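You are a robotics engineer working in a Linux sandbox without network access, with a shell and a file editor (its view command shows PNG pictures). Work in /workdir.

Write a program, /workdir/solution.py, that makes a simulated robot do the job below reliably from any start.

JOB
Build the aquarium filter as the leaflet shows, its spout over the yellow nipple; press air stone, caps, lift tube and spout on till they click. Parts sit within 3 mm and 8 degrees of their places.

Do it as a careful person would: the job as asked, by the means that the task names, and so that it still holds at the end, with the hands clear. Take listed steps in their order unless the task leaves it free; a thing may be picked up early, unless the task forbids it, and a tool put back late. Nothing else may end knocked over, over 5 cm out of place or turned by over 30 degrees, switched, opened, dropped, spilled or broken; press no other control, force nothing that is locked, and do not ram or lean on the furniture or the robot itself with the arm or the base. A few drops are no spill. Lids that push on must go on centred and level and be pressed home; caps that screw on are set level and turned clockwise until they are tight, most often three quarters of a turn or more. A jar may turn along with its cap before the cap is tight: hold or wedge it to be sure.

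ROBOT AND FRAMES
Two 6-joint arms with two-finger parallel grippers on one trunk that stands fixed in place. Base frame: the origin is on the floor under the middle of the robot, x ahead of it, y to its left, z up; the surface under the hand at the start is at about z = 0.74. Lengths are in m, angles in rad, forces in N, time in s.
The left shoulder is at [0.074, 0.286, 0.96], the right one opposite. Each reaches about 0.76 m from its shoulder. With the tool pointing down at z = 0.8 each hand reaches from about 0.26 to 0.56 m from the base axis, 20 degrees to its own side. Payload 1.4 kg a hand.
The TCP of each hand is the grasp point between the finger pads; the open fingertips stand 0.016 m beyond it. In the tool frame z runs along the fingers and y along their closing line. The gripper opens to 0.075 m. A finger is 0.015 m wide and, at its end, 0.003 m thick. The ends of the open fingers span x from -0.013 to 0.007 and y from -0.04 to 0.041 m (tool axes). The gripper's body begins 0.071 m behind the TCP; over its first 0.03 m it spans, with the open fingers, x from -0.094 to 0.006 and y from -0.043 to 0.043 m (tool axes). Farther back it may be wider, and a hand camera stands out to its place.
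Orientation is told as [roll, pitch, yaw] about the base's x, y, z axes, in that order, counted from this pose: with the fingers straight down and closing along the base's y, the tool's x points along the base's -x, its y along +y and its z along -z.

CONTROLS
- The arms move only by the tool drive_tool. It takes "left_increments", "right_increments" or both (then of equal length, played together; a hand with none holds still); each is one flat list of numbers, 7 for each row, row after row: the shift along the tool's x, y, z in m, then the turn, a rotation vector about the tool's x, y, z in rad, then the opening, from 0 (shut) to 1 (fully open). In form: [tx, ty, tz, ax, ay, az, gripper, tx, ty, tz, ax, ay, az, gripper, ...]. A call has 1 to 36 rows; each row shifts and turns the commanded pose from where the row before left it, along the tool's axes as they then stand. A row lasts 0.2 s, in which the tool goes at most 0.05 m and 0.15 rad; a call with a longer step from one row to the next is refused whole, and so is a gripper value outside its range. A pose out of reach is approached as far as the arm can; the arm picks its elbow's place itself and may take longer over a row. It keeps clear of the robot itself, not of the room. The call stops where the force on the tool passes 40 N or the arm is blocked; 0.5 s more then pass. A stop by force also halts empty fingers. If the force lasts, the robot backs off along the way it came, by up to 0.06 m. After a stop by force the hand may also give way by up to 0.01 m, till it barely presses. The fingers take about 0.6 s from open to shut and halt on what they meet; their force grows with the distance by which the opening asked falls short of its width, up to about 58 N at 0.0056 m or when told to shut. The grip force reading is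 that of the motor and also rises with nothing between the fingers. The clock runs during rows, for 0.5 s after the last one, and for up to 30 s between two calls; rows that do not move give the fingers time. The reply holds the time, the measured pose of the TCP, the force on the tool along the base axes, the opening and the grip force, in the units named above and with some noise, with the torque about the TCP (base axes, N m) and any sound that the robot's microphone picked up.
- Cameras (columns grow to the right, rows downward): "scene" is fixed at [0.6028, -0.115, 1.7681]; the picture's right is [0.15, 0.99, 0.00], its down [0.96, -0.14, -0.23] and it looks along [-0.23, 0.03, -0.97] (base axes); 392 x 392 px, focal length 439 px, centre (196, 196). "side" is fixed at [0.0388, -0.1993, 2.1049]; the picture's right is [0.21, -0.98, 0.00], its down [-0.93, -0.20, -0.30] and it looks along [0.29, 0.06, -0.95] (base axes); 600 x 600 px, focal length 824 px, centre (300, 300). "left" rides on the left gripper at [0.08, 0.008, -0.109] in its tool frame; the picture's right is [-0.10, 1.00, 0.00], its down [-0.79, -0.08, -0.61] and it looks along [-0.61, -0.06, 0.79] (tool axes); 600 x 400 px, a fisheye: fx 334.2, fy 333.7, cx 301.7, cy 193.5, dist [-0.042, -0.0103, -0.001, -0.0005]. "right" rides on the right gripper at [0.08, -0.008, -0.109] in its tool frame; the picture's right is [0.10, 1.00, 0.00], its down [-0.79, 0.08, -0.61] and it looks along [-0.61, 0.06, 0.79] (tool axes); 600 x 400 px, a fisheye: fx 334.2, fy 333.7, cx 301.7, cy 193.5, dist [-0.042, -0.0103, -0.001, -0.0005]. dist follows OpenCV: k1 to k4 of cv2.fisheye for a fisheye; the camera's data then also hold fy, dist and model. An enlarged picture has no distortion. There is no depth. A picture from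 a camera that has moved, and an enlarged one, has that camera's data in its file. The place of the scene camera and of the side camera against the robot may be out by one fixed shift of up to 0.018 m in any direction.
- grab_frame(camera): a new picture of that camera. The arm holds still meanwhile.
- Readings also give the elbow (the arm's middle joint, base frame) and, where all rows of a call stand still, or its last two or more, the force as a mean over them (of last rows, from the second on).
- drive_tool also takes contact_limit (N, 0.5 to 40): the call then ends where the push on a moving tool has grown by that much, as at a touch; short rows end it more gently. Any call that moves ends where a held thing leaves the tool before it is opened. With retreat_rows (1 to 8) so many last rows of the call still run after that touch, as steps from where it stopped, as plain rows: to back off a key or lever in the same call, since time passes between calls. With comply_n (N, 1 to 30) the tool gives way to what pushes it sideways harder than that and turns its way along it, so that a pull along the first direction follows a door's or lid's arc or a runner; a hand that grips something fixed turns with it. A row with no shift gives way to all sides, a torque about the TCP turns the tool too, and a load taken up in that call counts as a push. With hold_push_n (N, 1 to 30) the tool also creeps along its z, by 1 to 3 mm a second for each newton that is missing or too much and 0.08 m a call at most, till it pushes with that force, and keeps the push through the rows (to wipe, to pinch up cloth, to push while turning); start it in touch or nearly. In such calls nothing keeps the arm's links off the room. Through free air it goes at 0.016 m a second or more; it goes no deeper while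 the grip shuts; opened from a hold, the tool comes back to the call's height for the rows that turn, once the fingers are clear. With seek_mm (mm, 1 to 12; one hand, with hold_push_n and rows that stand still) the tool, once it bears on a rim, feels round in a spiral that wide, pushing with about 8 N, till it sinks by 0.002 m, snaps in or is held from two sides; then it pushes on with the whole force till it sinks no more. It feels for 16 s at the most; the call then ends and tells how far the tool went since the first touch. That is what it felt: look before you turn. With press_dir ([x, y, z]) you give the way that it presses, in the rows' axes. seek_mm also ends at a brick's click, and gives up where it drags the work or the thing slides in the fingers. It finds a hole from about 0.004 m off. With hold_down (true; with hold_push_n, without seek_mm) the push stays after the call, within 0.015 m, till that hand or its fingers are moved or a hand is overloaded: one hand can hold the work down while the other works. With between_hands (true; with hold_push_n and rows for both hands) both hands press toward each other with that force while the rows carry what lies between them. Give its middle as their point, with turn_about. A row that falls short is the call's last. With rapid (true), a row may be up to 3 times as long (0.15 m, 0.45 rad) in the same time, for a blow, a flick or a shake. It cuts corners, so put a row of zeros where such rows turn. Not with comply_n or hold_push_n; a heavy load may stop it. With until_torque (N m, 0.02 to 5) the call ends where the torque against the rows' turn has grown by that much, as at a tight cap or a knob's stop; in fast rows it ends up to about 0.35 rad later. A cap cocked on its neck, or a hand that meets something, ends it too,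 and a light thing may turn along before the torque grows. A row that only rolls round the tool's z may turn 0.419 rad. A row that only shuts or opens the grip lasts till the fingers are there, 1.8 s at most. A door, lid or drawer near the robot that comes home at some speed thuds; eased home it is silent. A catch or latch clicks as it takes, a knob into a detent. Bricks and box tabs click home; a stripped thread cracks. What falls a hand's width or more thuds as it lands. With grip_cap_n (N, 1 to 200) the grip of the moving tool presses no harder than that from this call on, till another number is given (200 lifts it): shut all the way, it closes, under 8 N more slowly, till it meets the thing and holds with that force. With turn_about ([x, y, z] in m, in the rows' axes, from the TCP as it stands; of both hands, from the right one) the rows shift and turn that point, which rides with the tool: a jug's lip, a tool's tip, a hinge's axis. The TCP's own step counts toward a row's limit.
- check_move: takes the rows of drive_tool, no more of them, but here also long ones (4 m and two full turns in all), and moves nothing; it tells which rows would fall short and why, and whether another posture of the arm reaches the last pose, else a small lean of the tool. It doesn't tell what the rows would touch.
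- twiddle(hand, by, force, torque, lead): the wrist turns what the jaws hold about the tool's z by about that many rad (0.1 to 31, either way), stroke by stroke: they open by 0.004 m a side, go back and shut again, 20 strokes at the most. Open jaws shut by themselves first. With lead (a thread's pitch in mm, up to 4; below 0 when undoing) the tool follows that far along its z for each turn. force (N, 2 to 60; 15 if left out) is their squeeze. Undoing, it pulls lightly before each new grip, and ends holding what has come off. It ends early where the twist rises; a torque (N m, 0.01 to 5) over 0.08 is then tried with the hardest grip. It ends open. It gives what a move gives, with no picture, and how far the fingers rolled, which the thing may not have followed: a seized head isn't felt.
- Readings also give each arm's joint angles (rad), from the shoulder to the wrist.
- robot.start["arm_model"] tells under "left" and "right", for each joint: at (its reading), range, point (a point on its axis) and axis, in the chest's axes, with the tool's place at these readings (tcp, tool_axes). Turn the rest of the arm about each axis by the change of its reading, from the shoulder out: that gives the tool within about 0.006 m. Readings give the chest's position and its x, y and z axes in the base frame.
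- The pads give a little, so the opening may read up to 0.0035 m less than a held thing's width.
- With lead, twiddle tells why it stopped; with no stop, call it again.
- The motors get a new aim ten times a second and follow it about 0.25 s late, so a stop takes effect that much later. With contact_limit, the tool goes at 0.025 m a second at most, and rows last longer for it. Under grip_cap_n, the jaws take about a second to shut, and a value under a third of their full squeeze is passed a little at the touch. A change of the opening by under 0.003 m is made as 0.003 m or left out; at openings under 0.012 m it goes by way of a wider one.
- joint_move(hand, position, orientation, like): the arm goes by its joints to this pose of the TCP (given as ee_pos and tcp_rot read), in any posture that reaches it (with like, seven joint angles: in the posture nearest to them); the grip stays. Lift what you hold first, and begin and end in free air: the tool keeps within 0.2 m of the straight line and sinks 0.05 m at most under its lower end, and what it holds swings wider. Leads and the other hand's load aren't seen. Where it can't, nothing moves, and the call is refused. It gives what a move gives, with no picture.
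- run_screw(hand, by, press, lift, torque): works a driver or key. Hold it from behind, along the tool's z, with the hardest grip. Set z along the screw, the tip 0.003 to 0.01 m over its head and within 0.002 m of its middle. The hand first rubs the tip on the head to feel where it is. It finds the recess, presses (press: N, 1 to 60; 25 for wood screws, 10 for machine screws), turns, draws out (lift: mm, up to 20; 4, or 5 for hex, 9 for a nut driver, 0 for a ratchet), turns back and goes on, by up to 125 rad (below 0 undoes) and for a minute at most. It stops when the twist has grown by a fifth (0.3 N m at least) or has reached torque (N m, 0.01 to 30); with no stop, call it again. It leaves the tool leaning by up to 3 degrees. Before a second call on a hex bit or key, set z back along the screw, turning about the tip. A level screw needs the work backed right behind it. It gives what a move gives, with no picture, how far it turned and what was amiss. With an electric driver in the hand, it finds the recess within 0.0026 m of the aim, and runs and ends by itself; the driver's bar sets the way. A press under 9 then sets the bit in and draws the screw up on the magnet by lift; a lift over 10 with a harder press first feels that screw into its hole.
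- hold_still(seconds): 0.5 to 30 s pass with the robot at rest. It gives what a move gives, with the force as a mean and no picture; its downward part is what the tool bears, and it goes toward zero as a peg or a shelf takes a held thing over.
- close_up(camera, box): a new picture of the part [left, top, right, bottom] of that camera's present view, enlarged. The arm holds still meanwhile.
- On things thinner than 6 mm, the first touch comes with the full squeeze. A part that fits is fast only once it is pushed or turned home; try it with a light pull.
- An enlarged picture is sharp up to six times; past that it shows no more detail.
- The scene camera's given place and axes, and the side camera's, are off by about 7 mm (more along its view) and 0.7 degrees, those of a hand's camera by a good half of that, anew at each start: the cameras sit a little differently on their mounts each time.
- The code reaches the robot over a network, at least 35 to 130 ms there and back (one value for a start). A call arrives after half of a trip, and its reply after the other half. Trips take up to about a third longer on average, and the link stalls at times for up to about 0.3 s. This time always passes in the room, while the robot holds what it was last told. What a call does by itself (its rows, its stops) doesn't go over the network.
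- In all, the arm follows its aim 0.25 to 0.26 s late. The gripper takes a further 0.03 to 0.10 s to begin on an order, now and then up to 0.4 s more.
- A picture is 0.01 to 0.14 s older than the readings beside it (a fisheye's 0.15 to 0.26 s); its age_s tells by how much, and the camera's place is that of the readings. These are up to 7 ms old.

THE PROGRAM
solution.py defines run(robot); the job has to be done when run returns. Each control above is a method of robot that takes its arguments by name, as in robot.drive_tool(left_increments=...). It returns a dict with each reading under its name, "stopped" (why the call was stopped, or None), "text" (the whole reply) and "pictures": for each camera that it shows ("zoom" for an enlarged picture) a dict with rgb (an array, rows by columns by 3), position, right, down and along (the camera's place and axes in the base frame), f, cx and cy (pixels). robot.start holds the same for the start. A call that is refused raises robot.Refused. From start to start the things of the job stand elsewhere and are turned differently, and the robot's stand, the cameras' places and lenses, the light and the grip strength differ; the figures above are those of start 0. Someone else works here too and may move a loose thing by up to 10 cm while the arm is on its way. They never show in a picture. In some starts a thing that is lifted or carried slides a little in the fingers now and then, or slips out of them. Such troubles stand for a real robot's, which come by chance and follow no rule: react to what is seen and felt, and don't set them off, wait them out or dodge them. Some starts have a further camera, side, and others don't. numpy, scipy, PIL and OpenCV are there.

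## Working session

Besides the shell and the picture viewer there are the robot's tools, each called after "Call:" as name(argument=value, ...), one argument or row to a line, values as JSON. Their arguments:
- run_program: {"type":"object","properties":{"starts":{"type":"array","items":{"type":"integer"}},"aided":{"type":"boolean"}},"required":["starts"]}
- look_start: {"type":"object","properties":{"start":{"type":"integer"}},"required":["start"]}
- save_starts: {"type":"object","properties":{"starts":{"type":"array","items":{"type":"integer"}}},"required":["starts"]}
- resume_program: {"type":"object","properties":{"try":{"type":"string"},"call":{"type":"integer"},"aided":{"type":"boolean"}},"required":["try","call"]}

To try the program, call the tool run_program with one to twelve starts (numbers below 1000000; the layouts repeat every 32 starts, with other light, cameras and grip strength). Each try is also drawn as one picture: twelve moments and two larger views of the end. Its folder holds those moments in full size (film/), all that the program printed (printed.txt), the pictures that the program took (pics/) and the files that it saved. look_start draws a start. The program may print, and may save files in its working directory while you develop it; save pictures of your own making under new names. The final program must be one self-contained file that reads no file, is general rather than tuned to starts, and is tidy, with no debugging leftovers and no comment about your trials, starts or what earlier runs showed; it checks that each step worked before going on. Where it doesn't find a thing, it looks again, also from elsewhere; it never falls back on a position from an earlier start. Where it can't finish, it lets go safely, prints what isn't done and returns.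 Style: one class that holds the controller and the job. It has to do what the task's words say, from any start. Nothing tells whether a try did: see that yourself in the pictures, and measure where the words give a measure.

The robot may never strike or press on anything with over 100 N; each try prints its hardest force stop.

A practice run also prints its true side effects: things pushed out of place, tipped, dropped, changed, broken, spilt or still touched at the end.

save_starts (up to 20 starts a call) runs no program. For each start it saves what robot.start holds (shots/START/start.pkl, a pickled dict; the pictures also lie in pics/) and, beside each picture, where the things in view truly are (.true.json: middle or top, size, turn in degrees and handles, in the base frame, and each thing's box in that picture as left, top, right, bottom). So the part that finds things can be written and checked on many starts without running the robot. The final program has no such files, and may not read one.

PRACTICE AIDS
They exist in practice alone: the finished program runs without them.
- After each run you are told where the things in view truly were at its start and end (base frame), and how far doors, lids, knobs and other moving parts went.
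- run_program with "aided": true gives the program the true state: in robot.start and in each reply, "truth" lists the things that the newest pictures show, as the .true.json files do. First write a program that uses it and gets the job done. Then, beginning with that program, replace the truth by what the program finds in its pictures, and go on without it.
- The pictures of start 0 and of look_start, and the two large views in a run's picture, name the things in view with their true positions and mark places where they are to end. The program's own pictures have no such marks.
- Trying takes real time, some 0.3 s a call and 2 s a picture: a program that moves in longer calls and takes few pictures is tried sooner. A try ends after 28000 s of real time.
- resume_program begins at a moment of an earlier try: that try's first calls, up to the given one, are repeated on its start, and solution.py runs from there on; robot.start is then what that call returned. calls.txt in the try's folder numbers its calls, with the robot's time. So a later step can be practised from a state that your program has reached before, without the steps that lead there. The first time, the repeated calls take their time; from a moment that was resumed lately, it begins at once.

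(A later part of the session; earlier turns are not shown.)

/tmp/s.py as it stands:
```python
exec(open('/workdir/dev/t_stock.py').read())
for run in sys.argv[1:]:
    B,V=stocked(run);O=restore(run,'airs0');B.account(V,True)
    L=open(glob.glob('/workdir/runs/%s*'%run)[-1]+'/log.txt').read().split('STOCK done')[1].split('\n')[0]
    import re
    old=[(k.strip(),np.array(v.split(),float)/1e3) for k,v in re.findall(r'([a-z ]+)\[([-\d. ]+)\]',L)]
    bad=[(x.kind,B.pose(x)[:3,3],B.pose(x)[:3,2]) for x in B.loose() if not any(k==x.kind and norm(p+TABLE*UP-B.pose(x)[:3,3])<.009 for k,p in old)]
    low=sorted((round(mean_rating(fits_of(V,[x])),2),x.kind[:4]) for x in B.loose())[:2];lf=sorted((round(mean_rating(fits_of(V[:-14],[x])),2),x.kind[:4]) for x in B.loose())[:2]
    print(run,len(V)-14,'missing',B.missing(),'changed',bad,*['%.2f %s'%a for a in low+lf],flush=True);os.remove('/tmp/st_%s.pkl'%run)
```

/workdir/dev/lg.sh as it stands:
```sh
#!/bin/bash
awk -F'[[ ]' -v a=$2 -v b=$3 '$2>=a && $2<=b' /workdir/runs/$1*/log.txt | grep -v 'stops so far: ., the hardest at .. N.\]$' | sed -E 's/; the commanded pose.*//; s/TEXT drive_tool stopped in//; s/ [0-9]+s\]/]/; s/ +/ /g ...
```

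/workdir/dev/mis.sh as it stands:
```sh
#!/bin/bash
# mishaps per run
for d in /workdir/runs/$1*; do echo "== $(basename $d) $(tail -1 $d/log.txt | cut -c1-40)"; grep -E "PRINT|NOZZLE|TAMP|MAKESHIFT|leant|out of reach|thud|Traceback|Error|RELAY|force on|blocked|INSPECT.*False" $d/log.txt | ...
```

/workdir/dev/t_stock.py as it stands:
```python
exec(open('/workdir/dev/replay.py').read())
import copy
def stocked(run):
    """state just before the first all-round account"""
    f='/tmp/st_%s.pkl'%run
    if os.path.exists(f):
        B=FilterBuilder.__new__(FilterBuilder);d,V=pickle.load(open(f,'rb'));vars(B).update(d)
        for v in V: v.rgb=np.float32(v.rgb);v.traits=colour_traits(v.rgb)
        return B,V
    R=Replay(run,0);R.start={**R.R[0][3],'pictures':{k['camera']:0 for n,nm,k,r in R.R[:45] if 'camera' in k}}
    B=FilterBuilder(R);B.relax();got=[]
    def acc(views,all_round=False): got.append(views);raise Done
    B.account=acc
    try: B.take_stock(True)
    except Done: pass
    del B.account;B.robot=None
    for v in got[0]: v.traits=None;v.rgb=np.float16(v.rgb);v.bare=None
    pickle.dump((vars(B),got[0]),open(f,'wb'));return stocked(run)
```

Call:
run_program(
  starts=[113,114,115,116,117,118,119,121,122,123,124,135],
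)

```text
start 113: the program ran to its end; ended at 1102 s after 647 calls; force stops 0; side effects: none; picture: runs/030_start113/film.png
truly, at the start (base frame, m): green media cup middle [0.555, 0.144, 0.758], turned -120.0 degrees; ceramic filter ring middle [0.363, -0.025, 0.752], turned -2.0 degrees; green cup lid middle [0.306, 0.322, 0.747], turned -144.0 degrees; coarse black sponge middle [0.689, 0.329, 0.757], turned -6.0 degrees; fine blue sponge middle [0.363, 0.084, 0.752], turned 168.0 degrees; green media cup middle [0.398, -0.25, 0.758], turned -19.0 degrees; ceramic filter ring middle [0.652, -0.302, 0.752], turned 12.0 degrees; green cup lid middle [0.395, 0.195, 0.747], turned 61.0 degrees; coarse black sponge middle [0.494, -0.258, 0.757], turned 82.0 degrees; fine blue sponge middle [0.57, -0.06, 0.752], turned -88.0 degrees; black end cap middle [0.489, 0.35, 0.748], turned -51.0 degrees; black end cap middle [0.532, -0.33, 0.748], turned 170.0 degrees; blue air stone middle [0.286, -0.099, 0.747], turned -52.0 degrees; clear lift tube middle [0.476, -0.139, 0.755], turned 141.0 degrees; green outlet spout middle [0.343, -0.13, 0.755], turned -104.0 degrees; weighted filter base middle [0.48, -0.01, 0.81], turned -90.0 degrees
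truly, at the end (base frame, m): green media cup middle [0.48, 0.051, 0.78], turned -99.0 degrees; ceramic filter ring middle [0.48, 0.05, 0.778], turned 22.0 degrees; green cup lid middle [0.48, 0.05, 0.799], turned 141.0 degrees; coarse black sponge middle [0.48, 0.05, 0.823], turned -28.0 degrees; fine blue sponge middle [0.48, 0.05, 0.853], turned 163.0 degrees; green media cup middle [0.48, -0.07, 0.78], turned -37.0 degrees; ceramic filter ring middle [0.48, -0.07, 0.778], turned 53.0 degrees; green cup lid middle [0.479, -0.07, 0.799], turned 31.0 degrees; coarse black sponge middle [0.479, -0.07, 0.823], turned 112.0 degrees; fine blue sponge middle [0.48, -0.07, 0.853], turned -16.0 degrees; black end cap middle [0.48, 0.05, 0.876], turned -86.0 degrees; black end cap middle [0.48, -0.07, 0.876], turned -161.0 degrees; blue air stone middle [0.48, -0.009, 0.789], turned -163.0 degrees; clear lift tube middle [0.48, -0.01, 0.835], turned 165.0 degrees; green outlet spout middle [0.47, -0.01, 0.915], turned -89.0 degrees; lavender soap middle [0.35, 0.505, 0.75], turned -86.0 degrees

start 114: the program ran to its end; ended at 987 s after 592 calls; force stops 0; side effects: none; picture: runs/030_start114/film.png
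truly, at the start (base frame, m): green media cup middle [0.368, 0.094, 0.758], turned 62.0 degrees; ceramic filter ring middle [0.525, 0.131, 0.752], turned -24.0 degrees; green cup lid middle [0.368, 0.259, 0.747], turned -77.0 degrees; coarse black sponge middle [0.577, 0.018, 0.757], turned -92.0 degrees; fine blue sponge middle [0.342, -0.171, 0.752], turned 163.0 degrees; green media cup middle [0.723, -0.383, 0.758], turned 19.0 degrees; ceramic filter ring middle [0.563, -0.27, 0.752], turned -171.0 degrees; green cup lid middle [0.318, -0.258, 0.747], turned 69.0 degrees; coarse black sponge middle [0.442, -0.397, 0.757], turned -5.0 degrees; fine blue sponge middle [0.593, -0.191, 0.752], turned -95.0 degrees; black end cap middle [0.347, -0.009, 0.748], turned -134.0 degrees; black end cap middle [0.41, -0.292, 0.748], turned -102.0 degrees; blue air stone middle [0.457, 0.024, 0.747], turned -51.0 degrees; clear lift tube middle [0.559, -0.085, 0.755], turned -86.0 degrees; green outlet spout middle [0.524, -0.374, 0.755], turned 100.0 degrees; lavender soap middle [0.35, 0.405, 0.75], turned -86.0 degrees
truly, at the end (base frame, m): green media cup middle [0.48, -0.05, 0.78], turned 52.0 degrees; ceramic filter ring middle [0.48, -0.05, 0.778], turned -37.0 degrees; green cup lid middle [0.48, -0.05, 0.799], turned -103.0 degrees; coarse black sponge middle [0.481, -0.05, 0.823], turned -47.0 degrees; fine blue sponge middle [0.481, -0.05, 0.853], turned 169.0 degrees; green media cup middle [0.481, -0.17, 0.78], turned 37.0 degrees; ceramic filter ring middle [0.481, -0.17, 0.778], turned -158.0 degrees; green cup lid middle [0.48, -0.17, 0.799], turned 86.0 degrees; coarse black sponge middle [0.48, -0.17, 0.823], turned 28.0 degrees; fine blue sponge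 middle [0.48, -0.17, 0.853], turned -156.0 degrees; black end cap middle [0.48, -0.05, 0.876], turned -149.0 degrees; black end cap middle [0.48, -0.17, 0.876], turned -87.0 degrees; blue air stone middle [0.48, -0.11, 0.789], turned -166.0 degrees; clear lift tube middle [0.48, -0.11, 0.835], turned 136.0 degrees; green outlet spout middle [0.47, -0.11, 0.915], turned -89.0 degrees; lavender soap middle [0.35, 0.405, 0.75], turned -86.0 degrees

start 115: the program ran to its end; ended at 1443 s after 688 calls; force stops 0; side effects: none; picture: runs/030_start115/film.png
truly, at the start (base frame, m): green media cup middle [0.386, 0.305, 0.758], turned -119.0 degrees; ceramic filter ring middle [0.674, 0.319, 0.752], turned 21.0 degrees; green cup lid middle [0.292, 0.255, 0.747], turned 125.0 degrees; coarse black sponge middle [0.563, 0.18, 0.757], turned 104.0 degrees; fine blue sponge middle [0.48, 0.273, 0.752], turned 144.0 degrees; green media cup middle [0.589, -0.111, 0.758], turned -37.0 degrees; ceramic filter ring middle [0.39, -0.084, 0.752], turned 113.0 degrees; green cup lid middle [0.377, -0.195, 0.747], turned -48.0 degrees; coarse black sponge middle [0.358, 0.025, 0.757], turned 148.0 degrees; fine blue sponge middle [0.452, -0.322, 0.752], turned -137.0 degrees; black end cap middle [0.442, 0.177, 0.748], turned -107.0 degrees; black end cap middle [0.36, -0.301, 0.748], turned -68.0 degrees; blue air stone middle [0.471, -0.216, 0.747], turned 115.0 degrees; clear lift tube middle [0.549, -0.195, 0.755], turned -75.0 degrees; green outlet spout middle [0.28, -0.174, 0.755], turned -134.0 degrees; weighted filter base middle [0.48, -0.01, 0.81], turned -90.0 degrees
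truly, at the end (base frame, m): green media cup middle [0.479, 0.05, 0.78], turned -136.0 degrees; green cup lid middle [0.48, 0.05, 0.799], turned 153.0 degrees; coarse black sponge middle [0.48, 0.05, 0.823], turned 99.0 degrees; fine blue sponge middle [0.48, 0.05, 0.853], turned 125.0 degrees; green media cup middle [0.48, -0.07, 0.78], turned -83.0 degrees; green cup lid middle [0.48, -0.069, 0.799], turned -30.0 degrees; coarse black sponge middle [0.48, -0.07, 0.823], turned 135.0 degrees; fine blue sponge middle [0.479, -0.07, 0.853], turned -105.0 degrees; black end cap middle [0.48, 0.05, 0.876], turned -125.0 degrees; black end cap middle [0.48, -0.07, 0.876], turned -39.0 degrees; clear lift tube middle [0.48, -0.01, 0.835], turned -70.0 degrees; green outlet spout middle [0.47, -0.01, 0.915], turned -90.0 degrees; lavender soap middle [0.35, 0.505, 0.75], turned -86.0 degrees; marigold seed box middle [0.45, 0.505, 0.749], turned -86.0 degrees; red mailer right inner wall middle [0.411, 0.626, 0.741], turned to 0.0 degrees (shut 90.0, open 0.0); red mailer right front ear middle [0.324, 0.705, 0.741], turned to -0.0 degrees (shut 90.0, open 0.0)
truly, parts that move: red mailer right inner wall turns from 90 (shut) to 0 (open) degrees: 0 at the start, 0 to 0 on the way, 0 at the end; red mailer right front ear turns from 90 (shut) to 0 (open) degrees: -0 at the start, -0 to -0 on the way, -0 at the end

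start 116: the program ran to its end; ended at 1461 s after 699 calls; force stops 0; side effects: none; picture: runs/030_start116/film.png
truly, at the start (base frame, m): green media cup middle [0.415, 0.262, 0.758], turned 76.0 degrees; ceramic filter ring middle [0.312, 0.305, 0.752], turned 136.0 degrees; green cup lid middle [0.531, 0.482, 0.747], turned -41.0 degrees; coarse black sponge middle [0.587, 0.159, 0.757], turned -102.0 degrees; fine blue sponge middle [0.477, 0.384, 0.752], turned -114.0 degrees; green media cup middle [0.655, -0.226, 0.758], turned 35.0 degrees; ceramic filter ring middle [0.42, -0.122, 0.752], turned 78.0 degrees; green cup lid middle [0.27, 0.188, 0.747], turned -174.0 degrees; coarse black sponge middle [0.573, -0.115, 0.757], turned 174.0 degrees; fine blue sponge middle [0.455, -0.208, 0.752], turned -83.0 degrees; black end cap middle [0.688, 0.394, 0.748], turned 37.0 degrees; black end cap middle [0.399, 0.155, 0.748], turned 121.0 degrees; blue air stone middle [0.38, 0.074, 0.747], turned 86.0 degrees; clear lift tube middle [0.739, 0.411, 0.755], turned -44.0 degrees; green outlet spout middle [0.586, -0.01, 0.755], turned -162.0 degrees; lavender soap middle [0.35, 0.605, 0.75], turned -86.0 degrees
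truly, at the end (base frame, m): green media cup middle [0.478, 0.151, 0.78], turned 84.0 degrees; ceramic filter ring middle [0.478, 0.151, 0.778], turned 93.0 degrees; green cup lid middle [0.479, 0.151, 0.799], turned -88.0 degrees; coarse black sponge middle [0.479, 0.15, 0.823], turned -83.0 degrees; fine blue sponge middle [0.479, 0.15, 0.853], turned -143.0 degrees; green media cup middle [0.479, 0.03, 0.78], turned 64.0 degrees; ceramic filter ring middle [0.478, 0.031, 0.778], turned 94.0 degrees; green cup lid middle [0.479, 0.031, 0.799], turned 155.0 degrees; coarse black sponge middle [0.479, 0.031, 0.823], turned -166.0 degrees; fine blue sponge middle [0.479, 0.031, 0.853], turned -47.0 degrees; black end cap middle [0.479, 0.15, 0.876], turned 75.0 degrees; black end cap middle [0.479, 0.03, 0.876], turned 91.0 degrees; blue air stone middle [0.479, 0.09, 0.789], turned 175.0 degrees; clear lift tube middle [0.479, 0.09, 0.835], turned -139.0 degrees; green outlet spout middle [0.469, 0.09, 0.915], turned -91.0 degrees; lavender soap middle [0.35, 0.605, 0.75], turned -86.0 degrees

start 117: the program ran to its end; ended at 1317 s after 640 calls; force stops 0; side effects: none; picture: runs/030_start117/film.png
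truly, at the start (base frame, m): green media cup middle [0.567, 0.07, 0.758], turned 170.0 degrees; ceramic filter ring middle [0.332, 0.301, 0.752], turned -18.0 degrees; green cup lid middle [0.301, -0.008, 0.747], turned 158.0 degrees; coarse black sponge middle [0.439, 0.31, 0.757], turned 108.0 degrees; fine blue sponge middle [0.373, 0.161, 0.752], turned -167.0 degrees; green media cup middle [0.561, -0.298, 0.758], turned 99.0 degrees; ceramic filter ring middle [0.391, 0.061, 0.752], turned -3.0 degrees; green cup lid middle [0.388, -0.184, 0.747], turned -141.0 degrees; coarse black sponge middle [0.461, -0.293, 0.757], turned -114.0 degrees; fine blue sponge middle [0.588, -0.129, 0.752], turned -118.0 degrees; black end cap middle [0.621, 0.271, 0.748], turned -9.0 degrees; black end cap middle [0.365, -0.337, 0.748], turned 163.0 degrees; blue air stone middle [0.4, -0.011, 0.747], turned -130.0 degrees; clear lift tube middle [0.559, -0.049, 0.755], turned -123.0 degrees; green outlet spout middle [0.476, -0.172, 0.755], turned 87.0 degrees; weighted filter base middle [0.48, -0.01, 0.81], turned -90.0 degrees
truly, at the end (base frame, m): green media cup middle [0.48, 0.051, 0.78], turned -175.0 degrees; ceramic filter ring middle [0.48, 0.05, 0.778], turned -49.0 degrees; green cup lid middle [0.48, 0.05, 0.799], turned -176.0 degrees; coarse black sponge middle [0.48, 0.05, 0.823], turned 79.0 degrees; fine blue sponge middle [0.48, 0.049, 0.853], turned -146.0 degrees; green media cup middle [0.48, -0.07, 0.78], turned 112.0 degrees; ceramic filter ring middle [0.479, -0.07, 0.778], turned 13.0 degrees; green cup lid middle [0.48, -0.07, 0.799], turned -127.0 degrees; coarse black sponge middle [0.48, -0.07, 0.823], turned -94.0 degrees; fine blue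 sponge middle [0.48, -0.07, 0.853], turned -104.0 degrees; black end cap middle [0.48, 0.05, 0.876], turned -20.0 degrees; black end cap middle [0.48, -0.07, 0.876], turned -158.0 degrees; blue air stone middle [0.48, -0.01, 0.789], turned -146.0 degrees; clear lift tube middle [0.48, -0.01, 0.835], turned 122.0 degrees; green outlet spout middle [0.47, -0.01, 0.915], turned -90.0 degrees; lavender soap middle [0.35, 0.505, 0.75], turned -86.0 degrees

start 118: the program ran to its end; ended at 1497 s after 780 calls; force stops 0; side effects: none; picture: runs/030_start118/film.png
truly, at the start (base frame, m): green media cup middle [0.543, 0.33, 0.758], turned -61.0 degrees; ceramic filter ring middle [0.452, 0.31, 0.752], turned 161.0 degrees; green cup lid middle [0.358, 0.394, 0.747], turned 59.0 degrees; coarse black sponge middle [0.368, 0.224, 0.757], turned 41.0 degrees; fine blue sponge middle [0.662, 0.354, 0.752], turned -94.0 degrees; green media cup middle [0.606, -0.285, 0.758], turned 18.0 degrees; ceramic filter ring middle [0.385, -0.072, 0.752], turned 168.0 degrees; green cup lid middle [0.339, -0.226, 0.747], turned 131.0 degrees; coarse black sponge middle [0.439, -0.221, 0.757], turned 101.0 degrees; fine blue sponge middle [0.585, -0.147, 0.752], turned 14.0 degrees; black end cap middle [0.346, 0.031, 0.748], turned -38.0 degrees; black end cap middle [0.418, -0.296, 0.748], turned 92.0 degrees; blue air stone middle [0.308, -0.147, 0.747], turned 131.0 degrees; clear lift tube middle [0.586, 0.055, 0.755], turned 74.0 degrees; green outlet spout middle [0.558, 0.204, 0.755], turned -57.0 degrees; weighted filter base middle [0.48, 0.04, 0.81], turned -90.0 degrees
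truly, at the end (base frame, m): green media cup middle [0.481, 0.1, 0.78], turned -63.0 degrees; green cup lid middle [0.48, 0.1, 0.799], turned 8.0 degrees; coarse black sponge middle [0.48, 0.1, 0.823], turned 26.0 degrees; fine blue sponge middle [0.48, 0.1, 0.853], turned -127.0 degrees; green media cup middle [0.48, -0.019, 0.78], turned 33.0 degrees; green cup lid middle [0.48, -0.019, 0.799], turned 161.0 degrees; coarse black sponge middle [0.48, -0.02, 0.823], turned 118.0 degrees; fine blue sponge middle [0.481, -0.02, 0.853], turned 14.0 degrees; black end cap middle [0.48, 0.1, 0.876], turned -22.0 degrees; black end cap middle [0.48, -0.02, 0.876], turned 135.0 degrees; blue air stone middle [0.48, 0.04, 0.789], turned 143.0 degrees; clear lift tube middle [0.48, 0.04, 0.835], turned -165.0 degrees; green outlet spout middle [0.47, 0.04, 0.915], turned -89.0 degrees; lavender soap middle [0.35, 0.555, 0.75], turned -86.0 degrees; marigold seed box middle [0.45, 0.555, 0.749], turned -86.0 degrees; red mailer right inner wall middle [0.411, 0.676, 0.741], turned to 0.0 degrees (shut 90.0, open 0.0)
truly, parts that move: red mailer right inner wall turns from 90 (shut) to 0 (open) degrees: 0 at the start, 0 to 0 on the way, 0 at the end; red mailer right lid wing turns from 90 (shut) to 0 (open) degrees: 0 at the start, 0 to 0 on the way, 0 at the end

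start 119: the program ran to its end; ended at 993 s after 575 calls; force stops 0; side effects: none; picture: runs/030_start119/film.png
truly, at the start (base frame, m): green media cup middle [0.395, 0.243, 0.758], turned -8.0 degrees; ceramic filter ring middle [0.339, 0.046, 0.752], turned 105.0 degrees; green cup lid middle [0.51, 0.35, 0.747], turned 137.0 degrees; coarse black sponge middle [0.611, 0.27, 0.757], turned 84.0 degrees; fine blue sponge middle [0.584, 0.081, 0.752], turned -174.0 degrees; green media cup middle [0.609, -0.322, 0.758], turned 10.0 degrees; ceramic filter ring middle [0.511, -0.283, 0.752], turned -170.0 degrees; green cup lid middle [0.416, -0.187, 0.747], turned -108.0 degrees; coarse black sponge middle [0.312, -0.278, 0.757], turned -129.0 degrees; fine blue sponge middle [0.591, -0.128, 0.752], turned -87.0 degrees; black end cap middle [0.306, 0.132, 0.748], turned 118.0 degrees; black end cap middle [0.491, -0.189, 0.748], turned -170.0 degrees; blue air stone middle [0.378, 0.137, 0.747], turned -176.0 degrees; clear lift tube middle [0.458, 0.127, 0.755], turned 50.0 degrees; green outlet spout middle [0.357, -0.029, 0.755], turned 57.0 degrees; weighted filter base middle [0.48, -0.01, 0.81], turned -90.0 degrees
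truly, at the end (base frame, m): green media cup middle [0.48, 0.05, 0.78], turned -19.0 degrees; ceramic filter ring middle [0.48, 0.05, 0.778], turned 105.0 degrees; green cup lid middle [0.479, 0.05, 0.799], turned 109.0 degrees; coarse black sponge middle [0.479, 0.05, 0.823], turned 77.0 degrees; fine blue sponge middle [0.479, 0.05, 0.853], turned -138.0 degrees; green media cup middle [0.48, -0.069, 0.78], turned 40.0 degrees; ceramic filter ring middle [0.481, -0.07, 0.778], turned -143.0 degrees; green cup lid middle [0.48, -0.07, 0.799], turned -93.0 degrees; coarse black sponge middle [0.479, -0.07, 0.823], turned -105.0 degrees; fine blue sponge middle [0.48, -0.07, 0.853], turned -65.0 degrees; black end cap middle [0.48, 0.05, 0.876], turned 133.0 degrees; black end cap middle [0.48, -0.07, 0.876], turned -157.0 degrees; blue air stone middle [0.48, -0.01, 0.789], turned -149.0 degrees; clear lift tube middle [0.48, -0.01, 0.835], turned 165.0 degrees; green outlet spout middle [0.47, -0.01, 0.915], turned -89.0 degrees; lavender soap middle [0.35, 0.505, 0.75], turned -86.0 degrees

start 121: the program ran to its end; ended at 1173 s after 798 calls; force stops 0; side effects: none; picture: runs/030_start121/film.png
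truly, at the start (base frame, m): green media cup middle [0.412, 0.259, 0.758], turned 155.0 degrees; ceramic filter ring middle [0.377, 0.097, 0.752], turned -126.0 degrees; green cup lid middle [0.302, 0.366, 0.747], turned -79.0 degrees; coarse black sponge middle [0.441, 0.381, 0.757], turned -96.0 degrees; fine blue sponge middle [0.558, 0.261, 0.752], turned -114.0 degrees; green media cup middle [0.348, -0.156, 0.758], turned -120.0 degrees; ceramic filter ring middle [0.582, -0.179, 0.752], turned 75.0 degrees; green cup lid middle [0.49, -0.144, 0.747], turned 7.0 degrees; coarse black sponge middle [0.291, -0.047, 0.757], turned 39.0 degrees; fine blue sponge middle [0.621, -0.279, 0.752], turned -51.0 degrees; black end cap middle [0.61, 0.332, 0.748], turned -100.0 degrees; black end cap middle [0.385, -0.227, 0.748], turned -9.0 degrees; blue air stone middle [0.312, 0.121, 0.747], turned 70.0 degrees; clear lift tube middle [0.587, 0.11, 0.755], turned 102.0 degrees; green outlet spout middle [0.386, 0.005, 0.755], turned 57.0 degrees; weighted filter base middle [0.48, 0.04, 0.81], turned -90.0 degrees
truly, at the end (base frame, m): green media cup middle [0.48, 0.1, 0.78], turned -32.0 degrees; green cup lid middle [0.481, 0.1, 0.799], turned -163.0 degrees; coarse black sponge middle [0.48, 0.1, 0.823], turned -135.0 degrees; fine blue sponge middle [0.48, 0.1, 0.853], turned -132.0 degrees; green media cup middle [0.479, -0.02, 0.78], turned -156.0 degrees; green cup lid middle [0.479, -0.02, 0.799], turned 20.0 degrees; coarse black sponge middle [0.48, -0.02, 0.823], turned 65.0 degrees; fine blue sponge middle [0.48, -0.02, 0.853], turned -10.0 degrees; black end cap middle [0.48, 0.1, 0.876], turned -101.0 degrees; black end cap middle [0.48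, -0.02, 0.876], turned 23.0 degrees; clear lift tube middle [0.48, 0.04, 0.835], turned -92.0 degrees; green outlet spout middle [0.47, 0.04, 0.915], turned -89.0 degrees; lavender soap middle [0.35, 0.555, 0.75], turned -86.0 degrees; marigold seed box middle [0.45, 0.555, 0.749], turned -86.0 degrees; red mailer right inner wall middle [0.411, 0.676, 0.741], turned to 0.0 degrees (shut 90.0, open 0.0); red mailer right front ear middle [0.324, 0.755, 0.741], turned to -0.0 degrees (shut 90.0, open 0.0)
truly, parts that move: red mailer right inner wall turns from 90 (shut) to 0 (open) degrees: 0 at the start, 0 to 0 on the way, 0 at the end; red mailer right front ear turns from 90 (shut) to 0 (open) degrees: -0 at the start, -0 to -0 on the way, -0 at the end

start 122: the program ran to its end; ended at 1255 s after 753 calls; force stops 0; side effects: none; picture: runs/030_start122/film.png
truly, at the start (base frame, m): green media cup middle [0.435, 0.416, 0.758], turned -145.0 degrees; ceramic filter ring middle [0.487, 0.252, 0.752], turned -165.0 degrees; green cup lid middle [0.472, 0.161, 0.747], turned -75.0 degrees; coarse black sponge middle [0.673, 0.157, 0.757], turned -67.0 degrees; fine blue sponge middle [0.409, 0.244, 0.752], turned -172.0 degrees; green media cup middle [0.646, -0.16, 0.758], turned 23.0 degrees; ceramic filter ring middle [0.528, -0.175, 0.752], turned 13.0 degrees; green cup lid middle [0.574, -0.272, 0.747], turned -158.0 degrees; coarse black sponge middle [0.436, -0.227, 0.757], turned -153.0 degrees; fine blue sponge middle [0.397, -0.01, 0.752], turned -102.0 degrees; black end cap middle [0.734, 0.298, 0.748], turned 116.0 degrees; black end cap middle [0.754, -0.234, 0.748], turned 149.0 degrees; blue air stone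 middle [0.462, -0.029, 0.747], turned -107.0 degrees; clear lift tube middle [0.422, 0.05, 0.755], turned 21.0 degrees; green outlet spout middle [0.592, 0.244, 0.755], turned -8.0 degrees; weighted filter base middle [0.58, 0.04, 0.81], turned -90.0 degrees
truly, at the end (base frame, m): green media cup middle [0.58, 0.1, 0.78], turned 164.0 degrees; ceramic filter ring middle [0.579, 0.1, 0.778], turned 165.0 degrees; green cup lid middle [0.58, 0.1, 0.799], turned -76.0 degrees; coarse black sponge middle [0.579, 0.1, 0.823], turned -113.0 degrees; fine blue sponge middle [0.579, 0.1, 0.853], turned 166.0 degrees; green media cup middle [0.58, -0.02, 0.78], turned 78.0 degrees; ceramic filter ring middle [0.58, -0.02, 0.778], turned 49.0 degrees; green cup lid middle [0.58, -0.02, 0.799], turned -141.0 degrees; coarse black sponge middle [0.581, -0.02, 0.823], turned -141.0 degrees; fine blue sponge middle [0.581, -0.02, 0.853], turned -104.0 degrees; black end cap middle [0.58, 0.1, 0.876], turned 103.0 degrees; black end cap middle [0.58, -0.02, 0.876], turned 180.0 degrees; blue air stone middle [0.58, 0.04, 0.789], turned -139.0 degrees; clear lift tube middle [0.58, 0.04, 0.835], turned -148.0 degrees; green outlet spout middle [0.57, 0.04, 0.915], turned -90.0 degrees; lavender soap middle [0.45, 0.555, 0.75], turned -86.0 degrees

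start 123: the program ran to its end; ended at 1088 s after 663 calls; force stops 0; side effects: none; picture: runs/030_start123/film.png
truly, at the start (base frame, m): green media cup middle [0.355, 0.031, 0.758], turned 113.0 degrees; ceramic filter ring middle [0.632, 0.052, 0.752], turned 40.0 degrees; green cup lid middle [0.373, 0.162, 0.747], turned 48.0 degrees; coarse black sponge middle [0.551, 0.177, 0.757], turned 162.0 degrees; fine blue sponge middle [0.756, 0.216, 0.752], turned -152.0 degrees; green media cup middle [0.41, -0.377, 0.758], turned 64.0 degrees; ceramic filter ring middle [0.344, -0.094, 0.752], turned 76.0 degrees; green cup lid middle [0.526, -0.312, 0.747], turned 16.0 degrees; coarse black sponge middle [0.645, -0.333, 0.757], turned 1.0 degrees; fine blue sponge middle [0.469, -0.218, 0.752], turned -109.0 degrees; black end cap middle [0.442, -0.059, 0.748], turned 150.0 degrees; black end cap middle [0.369, -0.268, 0.748], turned 166.0 degrees; blue air stone middle [0.614, 0.273, 0.747], turned 145.0 degrees; clear lift tube middle [0.442, 0.018, 0.755], turned 17.0 degrees; green outlet spout middle [0.631, -0.034, 0.761], turned -19.0 degrees; weighted filter base middle [0.53, -0.06, 0.81], turned -90.0 degrees
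truly, at the end (base frame, m): green media cup middle [0.529, 0.0, 0.78], turned 113.0 degrees; ceramic filter ring middle [0.529, 0.0, 0.778], turned 13.0 degrees; green cup lid middle [0.529, 0.0, 0.799], turned 18.0 degrees; coarse black sponge middle [0.53, 0.0, 0.823], turned 140.0 degrees; fine blue sponge middle [0.53, 0.0, 0.853], turned -169.0 degrees; green media cup middle [0.53, -0.12, 0.78], turned 89.0 degrees; ceramic filter ring middle [0.53, -0.12, 0.778], turned 61.0 degrees; green cup lid middle [0.531, -0.12, 0.799], turned 48.0 degrees; coarse black sponge middle [0.53, -0.12, 0.823], turned 25.0 degrees; fine blue sponge middle [0.531, -0.12, 0.853], turned -89.0 degrees; black end cap middle [0.53, 0.0, 0.876], turned 150.0 degrees; black end cap middle [0.53, -0.12, 0.876], turned 166.0 degrees; blue air stone middle [0.53, -0.06, 0.789], turned -147.0 degrees; clear lift tube middle [0.53, -0.06, 0.835], turned 144.0 degrees; green outlet spout middle [0.52, -0.06, 0.915], turned -91.0 degrees; lavender soap middle [0.4, 0.455, 0.75], turned -86.0 degrees

start 124: the program ran to its end; ended at 976 s after 590 calls; force stops 0; side effects: none; picture: runs/030_start124/film.png
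truly, at the start (base frame, m): green media cup middle [0.339, -0.019, 0.758], turned -149.0 degrees; ceramic filter ring middle [0.562, 0.037, 0.752], turned -86.0 degrees; green cup lid middle [0.312, 0.126, 0.747], turned -3.0 degrees; coarse black sponge middle [0.639, 0.22, 0.757], turned -158.0 degrees; fine blue sponge middle [0.496, 0.138, 0.752], turned 16.0 degrees; green media cup middle [0.598, -0.414, 0.758], turned -26.0 degrees; ceramic filter ring middle [0.428, 0.033, 0.752], turned 0.0 degrees; green cup lid middle [0.509, -0.262, 0.747], turned 167.0 degrees; coarse black sponge middle [0.594, -0.267, 0.757], turned -3.0 degrees; fine blue sponge middle [0.31, -0.149, 0.752], turned 27.0 degrees; black end cap middle [0.493, 0.268, 0.748], turned -70.0 degrees; black end cap middle [0.485, -0.333, 0.748], turned 35.0 degrees; blue air stone middle [0.386, -0.274, 0.747], turned 179.0 degrees; clear lift tube middle [0.401, 0.18, 0.755], turned -88.0 degrees; green outlet spout middle [0.585, -0.146, 0.755], turned -37.0 degrees; lavender soap middle [0.35, 0.405, 0.75], turned -86.0 degrees
truly, at the end (base frame, m): green media cup middle [0.479, -0.05, 0.78], turned -147.0 degrees; ceramic filter ring middle [0.48, -0.05, 0.778], turned -103.0 degrees; green cup lid middle [0.48, -0.05, 0.799], turned -27.0 degrees; coarse black sponge middle [0.48, -0.049, 0.823], turned 164.0 degrees; fine blue sponge middle [0.48, -0.05, 0.853], turned -9.0 degrees; green media cup middle [0.48, -0.17, 0.78], turned -2.0 degrees; ceramic filter ring middle [0.48, -0.17, 0.778], turned -9.0 degrees; green cup lid middle [0.48, -0.17, 0.799], turned 168.0 degrees; coarse black sponge middle [0.481, -0.17, 0.823], turned 0.0 degrees; fine blue sponge middle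 [0.48, -0.169, 0.853], turned 4.0 degrees; black end cap middle [0.48, -0.05, 0.876], turned -101.0 degrees; black end cap middle [0.48, -0.17, 0.876], turned 43.0 degrees; blue air stone middle [0.48, -0.11, 0.789], turned -178.0 degrees; clear lift tube middle [0.48, -0.11, 0.835], turned -90.0 degrees; green outlet spout middle [0.47, -0.11, 0.915], turned -90.0 degrees; lavender soap middle [0.35, 0.405, 0.75], turned -86.0 degrees

start 135: the program ran to its end; ended at 1096 s after 644 calls; force stops 0; side effects: none; picture: runs/030_start135/film.png
truly, at the start (base frame, m): green media cup middle [0.437, -0.075, 0.758], turned 6.0 degrees; ceramic filter ring middle [0.711, 0.316, 0.752], turned 23.0 degrees; green cup lid middle [0.631, 0.177, 0.747], turned 176.0 degrees; coarse black sponge middle [0.398, 0.171, 0.757], turned 104.0 degrees; fine blue sponge middle [0.413, 0.307, 0.752], turned 148.0 degrees; green media cup middle [0.632, -0.264, 0.758], turned -131.0 degrees; ceramic filter ring middle [0.458, -0.202, 0.752], turned 39.0 degrees; green cup lid middle [0.32, -0.009, 0.747], turned 145.0 degrees; coarse black sponge middle [0.544, -0.154, 0.757], turned -154.0 degrees; fine blue sponge middle [0.636, -0.026, 0.752], turned -78.0 degrees; black end cap middle [0.505, 0.424, 0.748], turned -50.0 degrees; black end cap middle [0.345, -0.178, 0.748], turned 99.0 degrees; blue air stone middle [0.365, 0.063, 0.747], turned -43.0 degrees; clear lift tube middle [0.575, 0.298, 0.755], turned 164.0 degrees; green outlet spout middle [0.635, 0.059, 0.755], turned -72.0 degrees; lavender soap middle [0.4, 0.555, 0.75], turned -86.0 degrees
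truly, at the end (base frame, m): green media cup middle [0.53, 0.1, 0.78], turned 56.0 degrees; ceramic filter ring middle [0.53, 0.101, 0.778], turned 8.0 degrees; green cup lid middle [0.529, 0.1, 0.799], turned 159.0 degrees; coarse black sponge middle [0.53, 0.1, 0.823], turned 97.0 degrees; fine blue sponge middle [0.531, 0.1, 0.853], turned 125.0 degrees; green media cup middle [0.53, -0.02, 0.78], turned -110.0 degrees; ceramic filter ring middle [0.53, -0.019, 0.778], turned 54.0 degrees; green cup lid middle [0.53, -0.019, 0.799], turned 129.0 degrees; coarse black sponge middle [0.53, -0.02, 0.823], turned -138.0 degrees; fine blue sponge middle [0.53, -0.019, 0.853], turned -103.0 degrees; black end cap middle [0.53, 0.1, 0.876], turned -67.0 degrees; black end cap middle [0.53, -0.02, 0.876], turned 84.0 degrees; clear lift tube middle [0.53, 0.04, 0.835], turned -151.0 degrees; green outlet spout middle [0.52, 0.04, 0.915], turned -90.0 degrees; lavender soap middle [0.4, 0.555, 0.75], turned -86.0 degrees; marigold seed box middle [0.5, 0.555, 0.749], turned -86.0 degrees
```

```bash
cd /workdir; dev/mis.sh 030; cut -c1-130 /tmp/s1.txt
```

```text
== 030_start113 [647 p185 2912s] END
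[0] NOSIDE [51] relay air stone [107] unseated air stone [550] relay lift tube [647] The filter is built. 
== 030_start114 [592 p186 2661s] END
[532] relay spout [592] The filter is built. 
== 030_start115 [688 p229 3432s] END
[52] relay air stone [147] the cup slipped out. [518] relay lift tube [549] the lift tube slipped out. [608] unseated lift tube [627] relay spout [688] The filter is built. 
== 030_start116 [699 p232 3649s] END
[0] NOSIDE [86] unseated air stone [222] the lid is not where it was. [502] unseated cap [554] relay lift tube [605] unseated lift tube [625] relay spout [681] unseated spout [699] The filter is built. 
== 030_start117 [640 p212 3288s] END
[206] the ring slipped out. [521] relay lift tube [584] unseated lift tube [640] The filter is built. 
== 030_start118 [780 p294 3694s] END
[116] the cup slipped out. [409] the blue sponge is not where it was. [510] unseated blue sponge [510] TAMP blue sponge -1 [588] the cap is not seen in the hand. [701] unseated lift tube [719] relay spout [780] The filter is built. 
== 030_start119 [575 p186 2670s] END
[506] unseated lift tube [522] relay spout [575] The filter is built. 
== 030_start121 [798 p304 3095s] END
[117] the cup slipped out. [153] relay cup [561] the cap is not seen in the hand. [661] the lift tube slipped out. [740] relay spout [798] The filter is built. 
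== 030_start122 [753 p246 3239s] END
[65] relay air stone [79] the air stone is not seen in the hand. [120] relay air stone [530] unseated cap +[659] unseated lift tube [678] relay spout [735] unseated spout [753] The filter is built. 
== 030_start123 [663 p189 2846s] END
[56] relay air stone [105] unseated air stone [580] unseated lift tube [637] unseated spout [663] The filter is built. 
== 030_start124 [590 p180 2536s] END
[94] unseated air stone [590] The filter is built. 
== 030_start135 [644 p190 2815s] END
[99] unseated air stone [577] relay spout [644] The filter is built. 
029_start101 2 missing [] changed [] 0.46 ring 0.54 air  0.47 ring 0.48 ring
```

```bash
cd /workdir && pkill -f /tmp/s.py; ls; wc -l src/*.py; df -h . | tail -1; cat dev/mk.sh
```

```text
dev
old
pics
runs
shots
solution.py
src
start0
   114 src/10_poses.py
   183 src/20_arm.py
   181 src/30_parts.py
   195 src/35_job.py
   258 src/40_vision.py
   147 src/50_estimate.py
   163 src/55_look.py
   116 src/57_find.py
   206 src/60_move.py
   202 src/65_plan.py
   228 src/70_work.py
   287 src/80_build.py
  2280 total
/dev/vda        252G  9.8G   72G  13% /
#!/bin/bash
cd /workdir
if [ -z "$1" ]; then cat src/[1-9]*.py > solution.py; else cat src/[1-9]*.py dev/hooks.py dev/aids.py dev/$1.py > solution.py; fi
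```

```bash
cd /workdir && dev/lg.sh 030_start118 575 596 220; echo ------; dev/lg.sh 030_start121 550 568 220; echo -----; dev/lg.sh 030_start122 68 86 220
```

```text
[575 p222] settle tol 1.5 miss 0.8 in 1
[576 p223] look right [ 1.5 -1.2 -0.1] +blue:0.26/62%/242 *cap:0.50/50%/5 +air :0.22/43%/271
[578 p224] look left [0.1 0.2 0. ] base:0.72/53%/4 +blac:0.39/37%/1 +blac:0.47/63%/1 +cap:0.41/100%/5 *cap:0.41/52%/3 +lid:0.33/36%/3
[579 p225] look left [ 0.1 -0.1 -0.3] *cap:0.26/51%/5
[581 p225] settle tol 0.5 miss 0.3 in 2
[584 p225] lean 3 [ 1.7 -59.4 137.6] F [-3.4, -3.5, 0.5] clicks 0
[585 p225] lean 7 [ 2. -59.4 137.2] F [-6.1, -5.2, 3.7] clicks 0
[586 p225] lean 0 [ 1.9 -59.8 137.5] F [-6.8, -4.4, -2.0] clicks 0
[586 p225] lower cap [ 0.3 -59.9 142.1] -> [ 1.9 -59.8 137.5] tilt [-0.5 -0.6] over 9.9 False
[587 p226] look right [ 0. -0.1 -0. ] *cap:0.23/60%/280
[588 p227] look right [-3.2 2.4 0.8] *cap:0.17/70%/197 lift:0.69/62%/6
[588 p227] PRINT Trying again: the cap is not seen in the hand.
[594 p228] look right [ 2.8 -1.2 0.1] base:0.63/33%/19 *cap:0.70/66%/3
[596 p228] settle tol 3.0 miss 1.5 in 2
------
[557 p201] settle tol 0.5 miss 0.6 in 9
[559 p201] lower cap [ -0.2 -59.5 140.8] -> [ 0.8 -60.4 130.9] tilt [ 0.1 -0.2] over 3.3 True
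[560 p202] look right [-0.1 -0.5 -0.4] *cap:0.44/44%/154
[561 p203] look right [-0.7 0.3 -0.6] *cap:0.41/56%/126
[561 p203] PRINT Trying again: the cap is not seen in the hand.
[567 p204] look right [ 0.5 -0.6 0.3] base:0.58/39%/22 +blac:0.46/44%/22 *cap:0.83/56%/7
-----
[69 p46] settle tol 3.0 miss 1.2 in 2
[70 p47] look right [ 1. -0. -1.9] air :0.71/85%/3
[71 p47] settle tol 2.0 miss 0.5 in 1
[75 p47] settle tol 1.0 miss 1.3 in 4
[76 p47] grasp air stone right w 13.4
[78 p48] look right [-0.7 0.2 0.8] *air :0.45/60%/146
[79 p49] look right [-0. 0. -0.] *air :0.43/60%/87
[79 p49] PRINT Trying again: the air stone is not seen in the hand.
[83 p50] look right [ 0.4 0.6 -1.5] *air :0.81/59%/2 ring:0.31/44%/10
[84 p50] settle tol 3.0 miss 1.7 in 1
```

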